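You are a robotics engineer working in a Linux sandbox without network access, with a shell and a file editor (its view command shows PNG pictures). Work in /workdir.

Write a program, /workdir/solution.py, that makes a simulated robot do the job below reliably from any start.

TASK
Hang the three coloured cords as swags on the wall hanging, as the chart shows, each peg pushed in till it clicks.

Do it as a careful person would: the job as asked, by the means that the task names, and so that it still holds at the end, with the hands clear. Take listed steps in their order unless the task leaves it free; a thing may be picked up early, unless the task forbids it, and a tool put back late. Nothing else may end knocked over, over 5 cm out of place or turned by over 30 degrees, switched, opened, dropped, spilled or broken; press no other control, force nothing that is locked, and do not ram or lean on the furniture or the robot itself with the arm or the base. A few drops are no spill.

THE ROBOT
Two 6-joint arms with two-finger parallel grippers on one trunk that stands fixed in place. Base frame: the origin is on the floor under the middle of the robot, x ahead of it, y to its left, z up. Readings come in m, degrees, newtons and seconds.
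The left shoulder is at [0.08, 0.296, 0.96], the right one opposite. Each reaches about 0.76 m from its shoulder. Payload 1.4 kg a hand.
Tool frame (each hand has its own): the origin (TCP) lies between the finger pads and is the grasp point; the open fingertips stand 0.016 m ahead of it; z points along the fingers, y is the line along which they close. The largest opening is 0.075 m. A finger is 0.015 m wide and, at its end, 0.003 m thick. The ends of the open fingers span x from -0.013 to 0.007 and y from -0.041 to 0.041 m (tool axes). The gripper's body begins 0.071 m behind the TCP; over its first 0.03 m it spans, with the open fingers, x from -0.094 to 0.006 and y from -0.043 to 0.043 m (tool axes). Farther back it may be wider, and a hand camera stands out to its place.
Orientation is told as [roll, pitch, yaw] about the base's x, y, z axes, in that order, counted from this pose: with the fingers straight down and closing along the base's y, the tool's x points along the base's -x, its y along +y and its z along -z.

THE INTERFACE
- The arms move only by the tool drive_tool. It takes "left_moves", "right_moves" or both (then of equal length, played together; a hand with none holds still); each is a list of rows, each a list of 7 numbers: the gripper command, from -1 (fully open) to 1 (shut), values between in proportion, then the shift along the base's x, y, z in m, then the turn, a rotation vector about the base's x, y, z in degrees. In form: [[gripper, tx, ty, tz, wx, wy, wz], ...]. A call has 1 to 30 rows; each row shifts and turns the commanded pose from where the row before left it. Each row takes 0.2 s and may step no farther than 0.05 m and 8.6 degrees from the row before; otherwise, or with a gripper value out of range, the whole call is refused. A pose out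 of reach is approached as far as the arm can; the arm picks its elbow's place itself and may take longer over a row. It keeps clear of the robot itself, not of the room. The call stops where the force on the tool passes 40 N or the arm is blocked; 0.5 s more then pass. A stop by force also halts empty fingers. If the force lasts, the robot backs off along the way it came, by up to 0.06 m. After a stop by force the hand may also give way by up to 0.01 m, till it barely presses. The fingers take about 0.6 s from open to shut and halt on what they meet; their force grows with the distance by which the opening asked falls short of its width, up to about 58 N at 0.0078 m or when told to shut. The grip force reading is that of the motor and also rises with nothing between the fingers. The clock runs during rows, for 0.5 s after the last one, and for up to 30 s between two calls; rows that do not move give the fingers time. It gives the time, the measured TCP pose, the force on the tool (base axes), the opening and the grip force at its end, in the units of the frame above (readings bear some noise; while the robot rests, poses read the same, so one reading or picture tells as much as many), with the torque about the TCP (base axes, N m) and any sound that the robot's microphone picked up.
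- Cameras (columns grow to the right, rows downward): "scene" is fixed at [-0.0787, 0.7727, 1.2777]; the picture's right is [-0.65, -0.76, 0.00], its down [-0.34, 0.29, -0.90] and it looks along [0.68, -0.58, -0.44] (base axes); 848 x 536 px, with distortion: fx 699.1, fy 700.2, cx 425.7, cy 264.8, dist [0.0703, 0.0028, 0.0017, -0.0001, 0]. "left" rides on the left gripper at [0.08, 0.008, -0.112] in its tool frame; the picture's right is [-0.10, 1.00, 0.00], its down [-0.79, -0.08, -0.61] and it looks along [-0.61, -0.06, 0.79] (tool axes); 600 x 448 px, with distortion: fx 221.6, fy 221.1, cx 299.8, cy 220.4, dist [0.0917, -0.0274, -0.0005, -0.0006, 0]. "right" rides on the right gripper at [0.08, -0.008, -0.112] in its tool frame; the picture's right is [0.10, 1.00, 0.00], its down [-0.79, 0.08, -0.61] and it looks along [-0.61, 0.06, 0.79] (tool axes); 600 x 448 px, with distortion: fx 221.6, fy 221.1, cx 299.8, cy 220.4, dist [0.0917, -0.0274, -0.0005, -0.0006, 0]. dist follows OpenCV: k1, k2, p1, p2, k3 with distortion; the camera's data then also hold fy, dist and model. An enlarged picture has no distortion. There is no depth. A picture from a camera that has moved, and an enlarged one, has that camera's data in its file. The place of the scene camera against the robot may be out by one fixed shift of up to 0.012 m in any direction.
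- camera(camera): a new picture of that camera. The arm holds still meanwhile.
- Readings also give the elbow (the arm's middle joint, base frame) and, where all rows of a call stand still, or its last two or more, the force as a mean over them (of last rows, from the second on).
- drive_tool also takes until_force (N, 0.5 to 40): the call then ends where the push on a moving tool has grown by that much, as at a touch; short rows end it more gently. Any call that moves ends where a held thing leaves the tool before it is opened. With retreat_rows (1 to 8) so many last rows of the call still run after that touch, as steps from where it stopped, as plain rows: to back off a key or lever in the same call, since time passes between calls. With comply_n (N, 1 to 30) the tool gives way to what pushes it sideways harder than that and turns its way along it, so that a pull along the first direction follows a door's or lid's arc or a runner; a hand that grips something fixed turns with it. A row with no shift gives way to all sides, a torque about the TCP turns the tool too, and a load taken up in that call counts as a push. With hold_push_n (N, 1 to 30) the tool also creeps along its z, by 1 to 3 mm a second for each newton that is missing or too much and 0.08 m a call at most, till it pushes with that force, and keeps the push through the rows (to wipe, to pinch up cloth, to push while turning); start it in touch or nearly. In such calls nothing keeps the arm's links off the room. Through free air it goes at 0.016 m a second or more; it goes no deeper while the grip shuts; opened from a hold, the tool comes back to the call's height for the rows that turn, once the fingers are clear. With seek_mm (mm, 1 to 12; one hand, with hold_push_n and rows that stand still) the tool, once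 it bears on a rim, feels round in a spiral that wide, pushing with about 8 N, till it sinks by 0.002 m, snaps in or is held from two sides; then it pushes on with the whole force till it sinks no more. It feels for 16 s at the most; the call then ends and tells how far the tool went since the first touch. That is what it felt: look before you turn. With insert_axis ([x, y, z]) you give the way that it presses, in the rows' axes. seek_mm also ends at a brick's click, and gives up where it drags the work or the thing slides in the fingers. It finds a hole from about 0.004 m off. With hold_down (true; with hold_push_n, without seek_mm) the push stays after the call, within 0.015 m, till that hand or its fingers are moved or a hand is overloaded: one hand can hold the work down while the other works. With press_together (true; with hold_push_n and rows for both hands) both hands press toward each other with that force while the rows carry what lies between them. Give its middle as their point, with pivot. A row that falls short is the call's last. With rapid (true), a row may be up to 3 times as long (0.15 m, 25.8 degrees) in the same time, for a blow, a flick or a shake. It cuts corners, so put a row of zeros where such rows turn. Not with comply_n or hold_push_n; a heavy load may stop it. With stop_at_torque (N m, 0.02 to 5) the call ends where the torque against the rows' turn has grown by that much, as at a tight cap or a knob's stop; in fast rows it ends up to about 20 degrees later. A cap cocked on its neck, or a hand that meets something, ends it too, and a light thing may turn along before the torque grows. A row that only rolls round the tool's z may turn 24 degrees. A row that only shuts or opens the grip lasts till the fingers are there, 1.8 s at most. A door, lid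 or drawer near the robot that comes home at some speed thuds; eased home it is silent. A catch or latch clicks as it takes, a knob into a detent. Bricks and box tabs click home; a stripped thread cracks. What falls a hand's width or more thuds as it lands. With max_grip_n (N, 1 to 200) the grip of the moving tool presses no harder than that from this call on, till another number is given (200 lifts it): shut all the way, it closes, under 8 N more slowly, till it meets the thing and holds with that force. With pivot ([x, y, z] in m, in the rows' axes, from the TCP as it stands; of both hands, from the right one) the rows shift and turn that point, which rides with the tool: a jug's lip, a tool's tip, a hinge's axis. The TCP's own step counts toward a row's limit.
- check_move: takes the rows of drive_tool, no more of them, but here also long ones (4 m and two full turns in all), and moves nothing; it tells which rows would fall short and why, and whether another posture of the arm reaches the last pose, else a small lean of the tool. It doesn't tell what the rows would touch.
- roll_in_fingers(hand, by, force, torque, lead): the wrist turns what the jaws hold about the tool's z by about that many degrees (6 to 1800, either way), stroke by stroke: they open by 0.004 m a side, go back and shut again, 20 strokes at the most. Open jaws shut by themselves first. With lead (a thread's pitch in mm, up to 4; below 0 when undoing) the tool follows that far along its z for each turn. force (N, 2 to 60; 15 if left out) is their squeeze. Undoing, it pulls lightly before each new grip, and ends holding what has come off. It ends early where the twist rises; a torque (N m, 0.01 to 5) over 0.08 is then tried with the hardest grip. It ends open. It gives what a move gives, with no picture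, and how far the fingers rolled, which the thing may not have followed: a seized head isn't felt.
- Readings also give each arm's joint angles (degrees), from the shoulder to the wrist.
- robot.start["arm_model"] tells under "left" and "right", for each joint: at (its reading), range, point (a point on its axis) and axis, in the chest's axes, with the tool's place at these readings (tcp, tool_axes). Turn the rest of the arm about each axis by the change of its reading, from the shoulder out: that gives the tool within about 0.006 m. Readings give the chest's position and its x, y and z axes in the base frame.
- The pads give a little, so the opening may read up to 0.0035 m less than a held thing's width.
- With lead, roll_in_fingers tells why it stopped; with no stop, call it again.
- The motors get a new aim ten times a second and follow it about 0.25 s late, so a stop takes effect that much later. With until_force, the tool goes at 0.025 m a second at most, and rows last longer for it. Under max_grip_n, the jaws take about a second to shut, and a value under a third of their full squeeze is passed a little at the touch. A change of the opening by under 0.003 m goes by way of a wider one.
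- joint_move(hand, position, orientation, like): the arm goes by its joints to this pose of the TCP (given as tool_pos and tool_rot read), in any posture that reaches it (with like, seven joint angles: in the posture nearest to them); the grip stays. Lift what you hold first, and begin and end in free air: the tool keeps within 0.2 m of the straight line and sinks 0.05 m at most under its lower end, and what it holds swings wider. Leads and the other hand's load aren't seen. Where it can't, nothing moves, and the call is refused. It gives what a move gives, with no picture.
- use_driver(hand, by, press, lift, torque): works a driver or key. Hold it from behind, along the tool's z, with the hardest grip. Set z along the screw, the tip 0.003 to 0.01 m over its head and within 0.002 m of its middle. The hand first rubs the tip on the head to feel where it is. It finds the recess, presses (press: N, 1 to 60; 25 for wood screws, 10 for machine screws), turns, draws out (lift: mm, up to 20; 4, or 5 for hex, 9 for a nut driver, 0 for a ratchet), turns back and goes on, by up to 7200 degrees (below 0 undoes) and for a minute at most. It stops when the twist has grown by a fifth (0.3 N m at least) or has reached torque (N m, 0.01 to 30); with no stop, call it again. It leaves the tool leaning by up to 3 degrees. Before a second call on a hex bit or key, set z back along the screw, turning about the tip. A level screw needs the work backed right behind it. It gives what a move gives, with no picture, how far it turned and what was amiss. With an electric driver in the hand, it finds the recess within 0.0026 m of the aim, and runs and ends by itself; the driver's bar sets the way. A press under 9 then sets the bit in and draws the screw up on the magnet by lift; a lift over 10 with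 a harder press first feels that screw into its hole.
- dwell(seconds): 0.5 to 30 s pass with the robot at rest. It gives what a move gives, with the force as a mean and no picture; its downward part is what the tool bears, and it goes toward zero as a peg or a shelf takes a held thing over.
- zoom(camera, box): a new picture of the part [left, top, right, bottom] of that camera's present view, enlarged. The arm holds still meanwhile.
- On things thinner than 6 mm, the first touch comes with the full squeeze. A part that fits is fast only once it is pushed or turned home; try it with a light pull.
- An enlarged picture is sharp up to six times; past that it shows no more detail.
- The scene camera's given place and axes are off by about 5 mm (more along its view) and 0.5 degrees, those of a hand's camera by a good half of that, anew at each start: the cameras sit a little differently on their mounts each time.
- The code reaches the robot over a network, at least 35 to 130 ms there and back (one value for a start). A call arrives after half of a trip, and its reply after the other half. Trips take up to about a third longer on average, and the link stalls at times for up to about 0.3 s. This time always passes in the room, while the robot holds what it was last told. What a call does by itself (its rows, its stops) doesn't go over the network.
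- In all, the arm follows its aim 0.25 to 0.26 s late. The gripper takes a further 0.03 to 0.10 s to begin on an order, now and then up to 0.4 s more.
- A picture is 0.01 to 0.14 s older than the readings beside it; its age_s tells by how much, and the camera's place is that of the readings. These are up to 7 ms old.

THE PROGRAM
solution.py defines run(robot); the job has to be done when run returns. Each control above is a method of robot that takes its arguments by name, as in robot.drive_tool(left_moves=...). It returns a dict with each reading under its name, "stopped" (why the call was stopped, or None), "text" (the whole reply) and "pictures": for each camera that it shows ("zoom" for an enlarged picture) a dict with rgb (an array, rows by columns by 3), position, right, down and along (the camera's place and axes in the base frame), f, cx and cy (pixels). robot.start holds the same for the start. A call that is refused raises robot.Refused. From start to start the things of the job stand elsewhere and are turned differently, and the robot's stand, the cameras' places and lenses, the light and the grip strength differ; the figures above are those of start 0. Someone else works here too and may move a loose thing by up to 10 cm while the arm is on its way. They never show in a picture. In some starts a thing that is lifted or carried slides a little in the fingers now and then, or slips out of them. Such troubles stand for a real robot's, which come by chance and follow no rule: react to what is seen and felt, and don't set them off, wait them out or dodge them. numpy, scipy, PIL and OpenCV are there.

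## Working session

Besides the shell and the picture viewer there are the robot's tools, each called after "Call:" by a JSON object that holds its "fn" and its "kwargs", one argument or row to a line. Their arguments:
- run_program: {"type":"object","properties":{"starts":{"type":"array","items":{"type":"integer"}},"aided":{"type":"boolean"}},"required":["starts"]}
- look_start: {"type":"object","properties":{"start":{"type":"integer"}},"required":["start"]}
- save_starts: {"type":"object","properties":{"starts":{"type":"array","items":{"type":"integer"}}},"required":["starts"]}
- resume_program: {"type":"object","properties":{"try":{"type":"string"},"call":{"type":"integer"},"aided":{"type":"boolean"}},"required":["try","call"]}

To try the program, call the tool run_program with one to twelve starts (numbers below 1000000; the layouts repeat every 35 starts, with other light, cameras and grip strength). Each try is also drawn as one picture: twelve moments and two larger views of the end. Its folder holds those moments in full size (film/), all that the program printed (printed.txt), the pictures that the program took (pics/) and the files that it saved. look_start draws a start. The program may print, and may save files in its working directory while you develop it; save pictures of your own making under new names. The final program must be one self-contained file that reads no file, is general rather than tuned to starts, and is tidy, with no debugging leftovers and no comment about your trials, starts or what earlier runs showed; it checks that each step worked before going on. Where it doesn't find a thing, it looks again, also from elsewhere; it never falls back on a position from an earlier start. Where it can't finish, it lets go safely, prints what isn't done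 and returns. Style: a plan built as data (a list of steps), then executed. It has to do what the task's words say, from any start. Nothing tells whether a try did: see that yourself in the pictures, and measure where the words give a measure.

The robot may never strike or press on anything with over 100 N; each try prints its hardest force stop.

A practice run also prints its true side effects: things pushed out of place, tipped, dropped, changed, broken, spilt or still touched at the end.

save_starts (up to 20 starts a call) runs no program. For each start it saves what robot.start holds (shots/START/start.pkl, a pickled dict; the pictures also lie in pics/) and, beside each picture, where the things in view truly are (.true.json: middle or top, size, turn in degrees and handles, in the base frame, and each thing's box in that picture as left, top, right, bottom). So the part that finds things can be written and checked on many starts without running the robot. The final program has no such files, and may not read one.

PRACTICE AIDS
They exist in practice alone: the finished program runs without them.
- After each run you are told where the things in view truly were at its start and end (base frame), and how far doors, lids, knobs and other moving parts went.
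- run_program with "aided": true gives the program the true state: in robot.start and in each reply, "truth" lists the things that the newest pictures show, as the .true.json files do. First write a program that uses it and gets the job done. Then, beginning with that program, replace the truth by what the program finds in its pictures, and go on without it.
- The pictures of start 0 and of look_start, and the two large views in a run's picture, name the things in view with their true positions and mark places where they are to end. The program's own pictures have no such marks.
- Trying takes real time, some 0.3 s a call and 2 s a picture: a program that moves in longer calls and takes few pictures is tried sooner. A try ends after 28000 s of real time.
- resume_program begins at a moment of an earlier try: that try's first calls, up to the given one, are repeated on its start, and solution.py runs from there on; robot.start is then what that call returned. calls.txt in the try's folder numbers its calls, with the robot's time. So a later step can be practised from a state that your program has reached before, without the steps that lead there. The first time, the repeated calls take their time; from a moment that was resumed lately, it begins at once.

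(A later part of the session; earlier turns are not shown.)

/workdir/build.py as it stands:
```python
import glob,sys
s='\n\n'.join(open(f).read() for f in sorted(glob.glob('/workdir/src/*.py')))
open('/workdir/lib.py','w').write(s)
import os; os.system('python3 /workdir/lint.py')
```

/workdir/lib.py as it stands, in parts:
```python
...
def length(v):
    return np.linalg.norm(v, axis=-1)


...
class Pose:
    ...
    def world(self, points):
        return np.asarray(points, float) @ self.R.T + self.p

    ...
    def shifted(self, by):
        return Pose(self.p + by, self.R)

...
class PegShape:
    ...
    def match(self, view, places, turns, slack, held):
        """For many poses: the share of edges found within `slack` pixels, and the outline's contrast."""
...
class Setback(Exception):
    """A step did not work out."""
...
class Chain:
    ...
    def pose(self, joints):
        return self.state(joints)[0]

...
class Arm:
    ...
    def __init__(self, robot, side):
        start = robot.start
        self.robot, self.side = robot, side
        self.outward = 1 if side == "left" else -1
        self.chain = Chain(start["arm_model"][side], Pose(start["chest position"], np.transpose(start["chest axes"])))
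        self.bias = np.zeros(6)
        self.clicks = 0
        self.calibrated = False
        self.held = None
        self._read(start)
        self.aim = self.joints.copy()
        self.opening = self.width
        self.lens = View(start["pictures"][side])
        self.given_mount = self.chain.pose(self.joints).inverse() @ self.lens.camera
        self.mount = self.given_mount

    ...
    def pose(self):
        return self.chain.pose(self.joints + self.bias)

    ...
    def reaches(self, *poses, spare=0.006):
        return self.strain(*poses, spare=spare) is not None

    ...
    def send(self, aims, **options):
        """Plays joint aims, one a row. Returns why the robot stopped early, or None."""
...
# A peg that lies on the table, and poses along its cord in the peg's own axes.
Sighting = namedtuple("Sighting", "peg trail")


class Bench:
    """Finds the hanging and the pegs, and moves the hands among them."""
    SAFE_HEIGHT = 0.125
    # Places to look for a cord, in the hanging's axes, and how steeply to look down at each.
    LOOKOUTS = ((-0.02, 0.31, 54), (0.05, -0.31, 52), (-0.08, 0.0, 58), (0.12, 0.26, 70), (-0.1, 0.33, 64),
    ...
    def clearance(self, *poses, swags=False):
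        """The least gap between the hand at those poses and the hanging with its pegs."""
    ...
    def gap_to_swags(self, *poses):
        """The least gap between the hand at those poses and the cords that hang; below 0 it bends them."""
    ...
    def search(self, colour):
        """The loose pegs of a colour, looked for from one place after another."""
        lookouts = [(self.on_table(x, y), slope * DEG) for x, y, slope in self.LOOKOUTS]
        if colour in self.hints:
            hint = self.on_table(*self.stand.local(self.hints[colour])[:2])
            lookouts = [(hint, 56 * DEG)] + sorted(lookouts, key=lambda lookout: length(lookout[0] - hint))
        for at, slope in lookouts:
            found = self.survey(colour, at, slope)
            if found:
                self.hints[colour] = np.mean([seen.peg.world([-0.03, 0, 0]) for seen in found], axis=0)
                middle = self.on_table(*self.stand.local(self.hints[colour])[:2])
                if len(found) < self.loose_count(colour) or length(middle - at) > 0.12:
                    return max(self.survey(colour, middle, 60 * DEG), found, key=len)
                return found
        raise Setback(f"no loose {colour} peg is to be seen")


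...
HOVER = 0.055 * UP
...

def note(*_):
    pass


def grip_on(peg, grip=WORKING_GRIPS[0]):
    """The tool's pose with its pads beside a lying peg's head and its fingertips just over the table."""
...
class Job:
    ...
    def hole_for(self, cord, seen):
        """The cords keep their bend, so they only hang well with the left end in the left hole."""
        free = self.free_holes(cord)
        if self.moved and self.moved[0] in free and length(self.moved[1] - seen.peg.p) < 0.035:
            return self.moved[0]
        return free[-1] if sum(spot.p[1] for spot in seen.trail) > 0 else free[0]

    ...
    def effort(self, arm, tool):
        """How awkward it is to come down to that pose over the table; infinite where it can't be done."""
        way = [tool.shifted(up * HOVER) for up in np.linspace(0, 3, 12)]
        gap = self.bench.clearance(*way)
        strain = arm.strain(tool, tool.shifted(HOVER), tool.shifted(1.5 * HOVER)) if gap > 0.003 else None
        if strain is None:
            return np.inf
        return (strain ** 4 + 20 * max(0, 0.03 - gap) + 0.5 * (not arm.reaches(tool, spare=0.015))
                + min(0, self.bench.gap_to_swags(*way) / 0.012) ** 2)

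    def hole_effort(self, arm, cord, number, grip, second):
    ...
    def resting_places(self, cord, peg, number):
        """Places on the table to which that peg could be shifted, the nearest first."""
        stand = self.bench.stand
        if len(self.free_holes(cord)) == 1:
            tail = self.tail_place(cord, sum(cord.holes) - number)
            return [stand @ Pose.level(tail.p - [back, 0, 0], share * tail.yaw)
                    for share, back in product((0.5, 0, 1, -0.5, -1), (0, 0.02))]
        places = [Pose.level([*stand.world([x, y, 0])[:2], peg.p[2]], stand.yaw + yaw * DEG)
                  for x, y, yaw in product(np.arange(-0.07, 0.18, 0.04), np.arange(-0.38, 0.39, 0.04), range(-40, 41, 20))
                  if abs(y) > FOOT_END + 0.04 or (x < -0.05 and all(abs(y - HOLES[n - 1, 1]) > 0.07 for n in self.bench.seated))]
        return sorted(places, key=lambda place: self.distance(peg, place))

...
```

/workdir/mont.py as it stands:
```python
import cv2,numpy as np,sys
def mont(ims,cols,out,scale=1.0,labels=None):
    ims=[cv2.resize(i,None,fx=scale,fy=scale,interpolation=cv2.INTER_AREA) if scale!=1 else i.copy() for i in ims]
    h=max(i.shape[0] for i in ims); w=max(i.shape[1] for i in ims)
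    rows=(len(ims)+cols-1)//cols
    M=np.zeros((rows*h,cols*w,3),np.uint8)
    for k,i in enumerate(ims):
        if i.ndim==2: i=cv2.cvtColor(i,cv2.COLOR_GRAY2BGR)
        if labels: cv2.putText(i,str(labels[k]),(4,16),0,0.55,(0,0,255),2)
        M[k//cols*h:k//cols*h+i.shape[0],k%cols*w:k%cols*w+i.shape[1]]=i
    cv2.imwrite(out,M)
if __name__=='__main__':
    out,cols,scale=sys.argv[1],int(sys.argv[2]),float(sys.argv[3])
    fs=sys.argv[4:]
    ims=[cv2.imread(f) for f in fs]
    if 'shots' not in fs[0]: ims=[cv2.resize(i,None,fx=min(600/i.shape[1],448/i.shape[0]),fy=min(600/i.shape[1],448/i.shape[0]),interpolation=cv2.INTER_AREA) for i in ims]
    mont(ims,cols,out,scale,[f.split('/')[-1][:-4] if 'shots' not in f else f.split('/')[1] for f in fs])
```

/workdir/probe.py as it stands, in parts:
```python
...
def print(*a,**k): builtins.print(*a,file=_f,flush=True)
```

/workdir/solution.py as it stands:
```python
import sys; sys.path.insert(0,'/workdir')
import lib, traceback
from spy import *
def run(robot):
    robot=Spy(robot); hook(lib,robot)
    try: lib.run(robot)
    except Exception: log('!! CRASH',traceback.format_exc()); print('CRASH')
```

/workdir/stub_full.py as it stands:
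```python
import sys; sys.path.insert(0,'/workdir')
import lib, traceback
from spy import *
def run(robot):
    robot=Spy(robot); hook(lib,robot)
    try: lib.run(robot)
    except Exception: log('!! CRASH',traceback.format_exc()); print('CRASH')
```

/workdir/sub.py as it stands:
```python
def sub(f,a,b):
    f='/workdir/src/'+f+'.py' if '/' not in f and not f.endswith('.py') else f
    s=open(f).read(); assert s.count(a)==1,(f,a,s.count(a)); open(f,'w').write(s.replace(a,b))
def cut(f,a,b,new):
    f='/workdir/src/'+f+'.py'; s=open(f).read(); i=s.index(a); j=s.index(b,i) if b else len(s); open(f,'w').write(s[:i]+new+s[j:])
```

View /workdir/v/m.png

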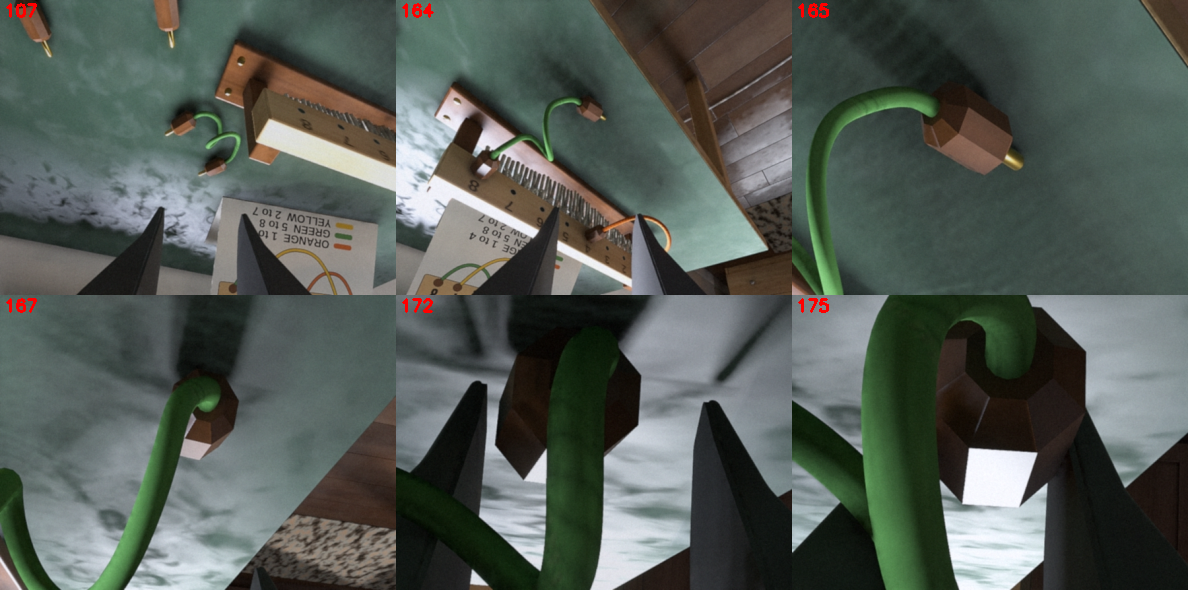

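```bash
cd /workdir && sed -n '/first end of the yellow/,/second end of the yellow/p' runs/020_start43/log.txt | head -18 | sed 's/, / /g' | cut -c1-230; sed -n '/first end of the yellow/,/second end of the yellow/p' runs/015_start41/log.txt | head -14 | sed 's/, / /g' | cut -c1-200; cd runs/020_start43/views; python3 /workdir/mont.py /workdir/v/m.png 2 0.8 $(ls 17[3-9].png | head -6)
```

```text
===== hang the first end of the yellow cord
169 likely [('y' 399 -2) ('o' 520 299) ('g' 479 197) ('o' 279 123) ('g' 470 30) ('o' 449 293) ('g' 467 256) ('y' 279 -30) ('y' 250 8) ('y' 273 25) ('o' 288 180) ('o' 280 89) ('g' 533 56) ('g' 481 88) ('g' 500 29) ('o' 279 54)]
170 peg ([402.0 -1.2 724.4] [-12.4 -0.7]) moved [3.1 1.4 -5.9] [0.1 0.7 -4.4] q 0.82 yellow truth y [-2.0 -3.2 -5.6] -12.0 90
171 peg ([280.8 -27.6 726.1] [-97.2 6.0]) moved [-3.5 -0.2 -4.2] [0.8 -6.0 30.7] q 0.16 yellow truth y [-123.2 -29.6 -3.9] -12.0 90
172 peg ([257.6 3.8 733.5] [178.0 -2.5]) moved [-8.3 2.3 3.3] [-16.6 1.0 10.3] q 0.19 yellow truth y [-146.4 1.8 3.5] -12.0 90
173 peg ([279.1 31.8 731.8] [97.2 6.4]) moved [-1.9 -9.2 1.5] [-17.7 1.7 -55.2] q 0.19 yellow truth y [-124.9 29.8 1.8] -12.0 90
175 likely [('y' 400 -2) ('-' 430 297) ('g' 477 195) ('o' 278 144) ('o' 283 182) ('y' 235 -14) ('g' 468 24) ('o' 277 -52) ('y' 278 28) ('g' 480 83) ('g' 523 224) ('g' 499 24)]
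176 peg ([400.7 -0.6 725.2] [-12.2 -0.4]) moved [0.9 1.6 -5.0] [-0.1 0.4 -4.2] q 0.82 yellow truth y [-3.3 -2.6 -4.8] -12.0 90
177 peg ([248.0 -8.6 751.8] [179.1 -1.0]) moved [-13.8 -4.5 21.5] [18.5 0.2 -5.0] q 0.19 yellow truth y [-156.0 -10.6 21.8] -12.0 90
178 peg ([277.5 37.1 739.2] [89.8 -0.9]) moved [8.6 0.8 9.0] [4.1 0.9 1.8] q 0.32 orange truth y [-126.5 35.1 9.2] -12.0 90
   178 265s way 1.47 left 2 [-65.5 -161.0 -99.5] -12 47
181 peg ([408.9 -2.1 730.1] [-11.8 -0.3]) moved [8.3 0.2 4.9] [0.0 0.3 0.3] q 0.74 yellow truth y [4.9 -4.1 0.1] -12.0 90
   182 277s short [17.7 -9.8 25.1] [48.8 37.6 121.5 -24.4 117.4 24.2] [48.8 39.4 122.3 -21.7 115.1 24.4] [0.8 1.1 5.0]
   !! PRINT 182 hang the first end of the yellow cord: the left arm fell short of [0.39 0.   0.75]
   183 280s short [-17.0 9.6 -27.1] [46.0 6.7 107.2 50.1 90.3 -2.1] [44.6 5.2 103.5 49.9 89.5 -1.6] [0.7 0.0 -0.1]
   !! PRINT 183 hang the first end of the yellow cord: the left arm fell short of [0.3  0.06 0.97]
185 likely [('y' 379 -134) ('y' 408 1) ('g' 476 148) ('y' 275 32) ('y' 284 -133) ('g' 553 140) ('g' 470 83) ('y' 283 -44) ('g' 479 -58) ('g' 567 166) ('g' 480 -11) ('g' 555 -52)]
186 peg ([376.6 -129.0 735.0] [-11.3 0.4]) moved [-4.2 4.2 4.7] [0.1 -0.4 4.7] q 0.81 yellow truth y [0.6 2.0 5.0] -12.0 90
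===== hang the first end of the yellow cord
165 likely [('y' 386 -73) ('o' 274 145) ('o' 466 -62) ('g' 545 -54) ('g' 431 218) ('y' 256 -61) ('g' 479 91) ('o' 466 -123) ('o' 516 209) ('g' 469 148) ('o' 277 -107) ('g' 472 -15) ('o' 273 -28)]
166 peg ([385.8 -74.4 727.7] [-6.0 -0.9]) moved [-0.6 -1.7 1.1] [0.7 0.8 -6.0] q 0.86 yellow truth y [-6.2 1.6 -2.3] -7.0 90
167 peg ([262.7 -61.8 716.4] [-178.7 1.6]) moved [-6.3 -0.8 -10.1] [15.3 0.1 13.4] q 0.21 green truth y [-129.3 14.2 -13.6] -7.0 90
169 likely [('y' 385 -71) ('o' 270 -133) ('o' 462 -64) ('o' 269 161) ('g' 542 -55) ('y' 372 -208) ('o' 451 201) ('g' 547 140) ('o' 462 -122) ('g' 417 221) ('o' 270 -47) ('g' 477 87) ('g' 482 148) ('o'
170 peg ([384.5 -72.8 727.5] [-5.8 -0.7]) moved [-0.9 -1.5 1.0] [0.8 0.7 -5.8] q 0.84 yellow truth y [-7.5 3.2 -2.5] -7.0 90
171 peg ([370.6 -207.7 727.4] [-5.7 -0.6]) moved [-1.2 0.6 0.8] [0.6 0.6 2.3] q 0.86 yellow truth y [-4.4 3.3 -2.6] -7.0 90
   171 247s way 0.1 left 2 [-81.9 -136.0 -93.5] -6 40
174 peg ([391.1 -76.3 728.4] [-5.9 -0.4]) moved [6.9 -2.9 0.8] [0.1 0.4 -0.1] q 0.71 yellow truth y [-0.9 -0.3 -1.6] -7.0 90
   !! PRINT 175 hang the first end of the yellow cord: the left arm fell short of [ 0.38 -0.07  0.75]
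   !! PRINT 176 hang the first end of the yellow cord: the left arm fell short of [ 0.3  -0.01  0.96]
178 likely [('y' 394 -76) ('y' 380 -214) ('g' 546 24) ('o' 466 22) ('o' 536 73) ('o' 457 100) ('y' 472 -31) ('o' 464 66) ('y' 274 -46) ('g' 563 -187) ('y' 283 -222) ('g' 476 -123) ('o' 281 -114)]
179 peg ([391.5 -73.8 730.3] [-5.9 -0.1]) moved [-2.9 1.8 3.7] [-0.1 0.1 2.1] q 0.78 yellow truth y [-0.5 2.2 0.3] -7.0 90
180 peg ([377.4 -208.9 730.9] [-5.7 0.3]) moved [-4.2 4.5 4.4] [-0.5 -0.3 10.3] q 0.77 yellow truth y [2.4 2.1 0.9] -7.0 90
```

View /workdir/v/m.png

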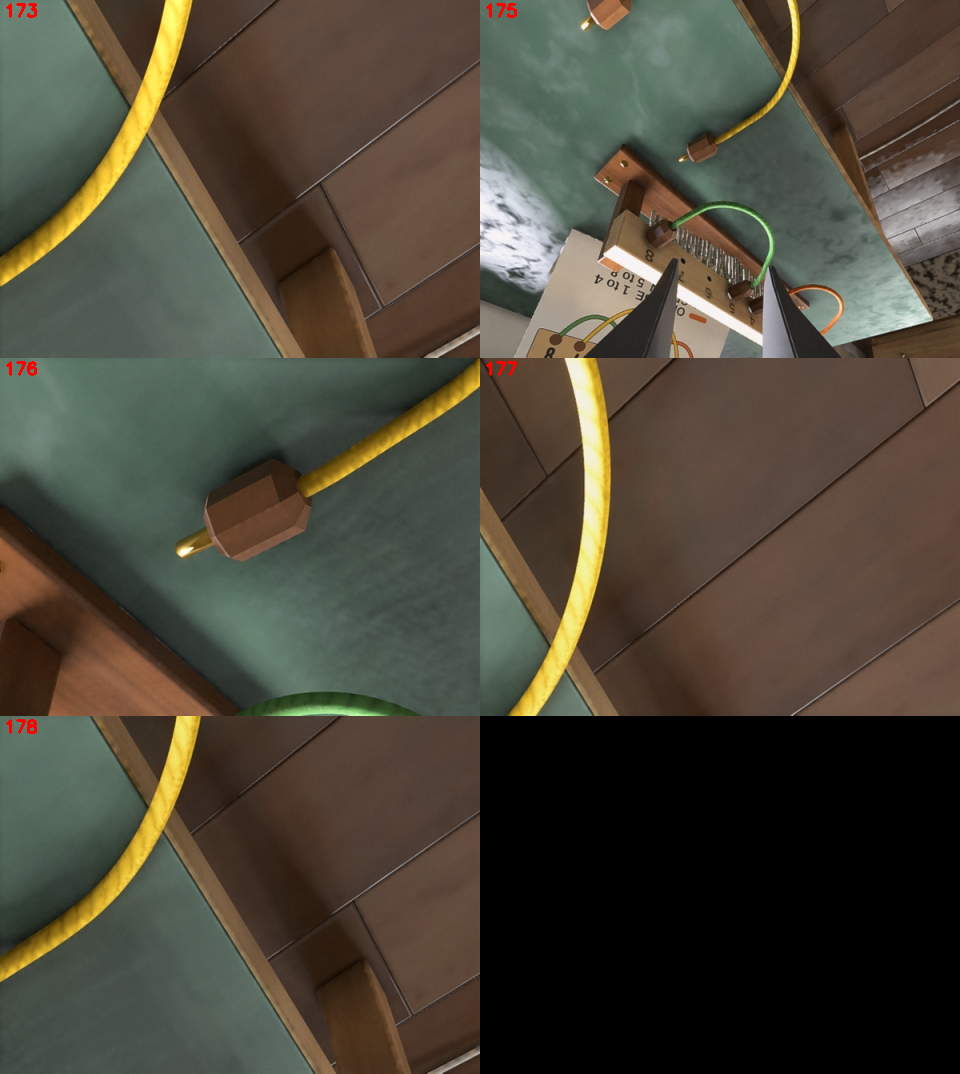

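```bash
cd /workdir && cat > /tmp/e.py <<'EOF'
import sys; sys.path.insert(0,'/workdir')
from sub import *
sub('g_arm','''            self.aim = self.joints.copy()
            raise Setback(f"the {self.side} arm fell short of {np.round(poses[-1].p, 2)}")
''','''            self.relax()
            raise Setback(f"the {self.side} arm fell short of {np.round(poses[-1].p, 2)}")

    def relax(self):
        """Takes the aim back to where the arm is, so that it leans on nothing."""
        self.send([self.joints.copy()] * 2)
        if length(self.chain.pose(self.aim).p - self.chain.pose(self.joints).p) > 0.018:
            self.aim = self.joints.copy()
''')
sub('h_bench','''Sighting = namedtuple("Sighting", "peg trail")
''','''Sighting = namedtuple("Sighting", "peg trail")


def bend_of(seen):
    """Whether the cord leads off to the peg's left (1) or to its right (-1)."""
    return 1 if sum(spot.p[1] for spot in seen.trail) > 0 else -1
''')
sub('h_bench','''seen.peg.world([-0.03, 0, 0]) for seen in found], axis=0)''','''seen.peg.world([-0.03, 0.06 * bend_of(seen), 0]) for seen in found], axis=0)''')
sub('h_bench','''length(middle - at) > 0.12:''','''length(middle - at) > 0.14:''')
sub('i_job','''free[-1] if sum(spot.p[1] for spot in seen.trail) > 0 else free[0]''','''free[-1] if bend_of(seen) > 0 else free[0]''')
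sub('i_job','''        gap = self.bench.clearance(*way)
        strain = arm.strain(tool, tool.shifted(HOVER), tool.shifted(1.5 * HOVER)) if gap > 0.003 else None
        if strain is None:
            return np.inf
        return (strain ** 4 + 20 * max(0, 0.03 - gap) + 0.5 * (not arm.reaches(tool, spare=0.015))
                + min(0, self.bench.gap_to_swags(*way) / 0.012) ** 2)
''','''        gap, swag_gap = self.bench.clearance(*way), self.bench.gap_to_swags(*way)
        if gap < 0.003 or swag_gap < -0.01:
            return np.inf
        strain = arm.strain(tool, tool.shifted(HOVER), tool.shifted(1.5 * HOVER))
        if strain is None:
            return np.inf
        return (strain ** 4 + 20 * max(0, 0.03 - gap) + 0.5 * (not arm.reaches(tool, spare=0.015))
                + min(0, swag_gap / 0.007) ** 2)
''')
EOF
python3 /tmp/e.py && python3 build.py
cat > final.py <<'EOF'
import re,os
s=open('/workdir/lib.py').read()
s=s.replace('def note(*_):\n    pass\n\n\n','')
out=[l for l in s.split('\n') if not re.match(r'\s*(note\(|trace\b)',l) and not l.endswith('# dev')]
open('/workdir/solution.py','w').write('\n'.join(out))
os.system('python3 /workdir/lint.py solution')
print(len(out),'lines; longer than 120:',sum(len(l)>120 for l in out))
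EOF
python3 - <<'EOF'
import sys; sys.path.insert(0,'/workdir')
from sub import *
sub('i_job','''        stand = self.bench.stand
        note("shift"''','''        stand = self.bench.stand  # dev
        note("shift"''')
EOF
python3 build.py; python3 final.py; grep -n "note(\|trace" solution.py
```

```text
1509 lines; longer than 120: 21
```

Call:
{"fn": "run_program", "kwargs": {
  "starts": [113]
}}

```text
start 113: the program ran to its end; ended at 361 s after 251 calls; force stops 0; side effects: none; picture: runs/021_start113/film.png
truly, at the start (base frame, m): orange swag cord middle [0.349, 0.456, 0.725]; orange cord peg middle [0.384, 0.53, 0.73], turned -56.0 degrees; orange cord peg middle [0.431, 0.46, 0.73], turned -56.0 degrees; green swag cord middle [0.51, -0.226, 0.725]; green cord peg middle [0.559, -0.16, 0.73], turned -68.0 degrees; green cord peg middle [0.591, -0.238, 0.73], turned -68.0 degrees; yellow swag cord middle [0.304, -0.046, 0.723]; yellow cord peg middle [0.404, 0.002, 0.73], turned -102.0 degrees; yellow cord peg middle [0.376, -0.131, 0.73], turned -102.0 degrees; brown kit mailer left front ear middle [0.373, -0.516, 0.721], turned to -0.0 degrees (shut 90.0, open 0.0); brown kit mailer left inner wall middle [0.455, -0.443, 0.721], turned to 0.0 degrees (shut 90.0, open 0.0); brown kit mailer left wall top middle [0.455, -0.475, 0.721], turned to 0.0 degrees (shut 90.0, open 0.0); brown kit mailer left outer wall middle [0.455, -0.507, 0.721], turned to -0.0 degrees (shut 90.0, open 0.0); brown kit mailer front wall middle [0.372, -0.63, 0.721], turned to 0.0 degrees (shut 90.0, open 0.0); bead tin middle [0.535, -0.36, 0.73], turned -90.0 degrees; brown kit mailer left back ear middle [0.537, -0.516, 0.721], turned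 to 0.0 degrees (shut 90.0, open 0.0)
truly, at the end (base frame, m): orange swag cord middle [0.395, 0.25, 0.811]; orange cord peg middle [0.457, 0.314, 0.825], turned -90.0 degrees; orange cord peg middle [0.457, 0.182, 0.825], turned -90.0 degrees; green swag cord middle [0.395, 0.074, 0.811]; green cord peg middle [0.457, 0.138, 0.825], turned -90.0 degrees; green cord peg middle [0.457, 0.006, 0.825], turned -90.0 degrees; yellow swag cord middle [0.385, 0.158, 0.811]; yellow cord peg middle [0.457, 0.27, 0.825], turned -90.0 degrees; yellow cord peg middle [0.457, 0.05, 0.825], turned -90.0 degrees; brown kit mailer left front ear middle [0.373, -0.516, 0.721], turned to -0.0 degrees (shut 90.0, open 0.0); brown kit mailer front wall middle [0.372, -0.63, 0.721], turned to 0.0 degrees (shut 90.0, open 0.0); brown kit mailer left wall top middle [0.455, -0.475, 0.721], turned to 0.0 degrees (shut 90.0, open 0.0); brown kit mailer left outer wall middle [0.455, -0.507, 0.721], turned to -0.0 degrees (shut 90.0, open 0.0); brown kit mailer left inner wall middle [0.455, -0.443, 0.721], turned to 0.0 degrees (shut 90.0, open 0.0); brown kit mailer middle [0.455, -0.63, 0.721], turned -90.0 degrees; brown kit mailer left back ear middle [0.537, -0.516, 0.721], turned to 0.0 degrees (shut 90.0, open 0.0)
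truly, parts that move: brown kit mailer left front ear turns from 90 (shut) to 0 (open) degrees: -0 at the start, -0 to -0 on the way, -0 at the end; brown kit mailer left inner wall turns from 90 (shut) to 0 (open) degrees: 0 at the start, 0 to 0 on the way, 0 at the end; brown kit mailer left wall top turns from 90 (shut) to 0 (open) degrees: 0 at the start, 0 to 0 on the way, 0 at the end; brown kit mailer left outer wall turns from 90 (shut) to 0 (open) degrees: -0 at the start, -0 to -0 on the way, -0 at the end; brown kit mailer front wall turns from 90 (shut) to 0 (open) degrees: 0 at the start, 0 to 0 on the way, 0 at the end; brown kit mailer left back ear turns from 90 (shut) to 0 (open) degrees: 0 at the start, 0 to 0 on the way, 0 at the end
All three swags hang, and every peg has clicked.
```

```bash
cd /workdir && cp solution.py safe_021.py && cp stub_full.py solution.py
```

```text
(no output)
```

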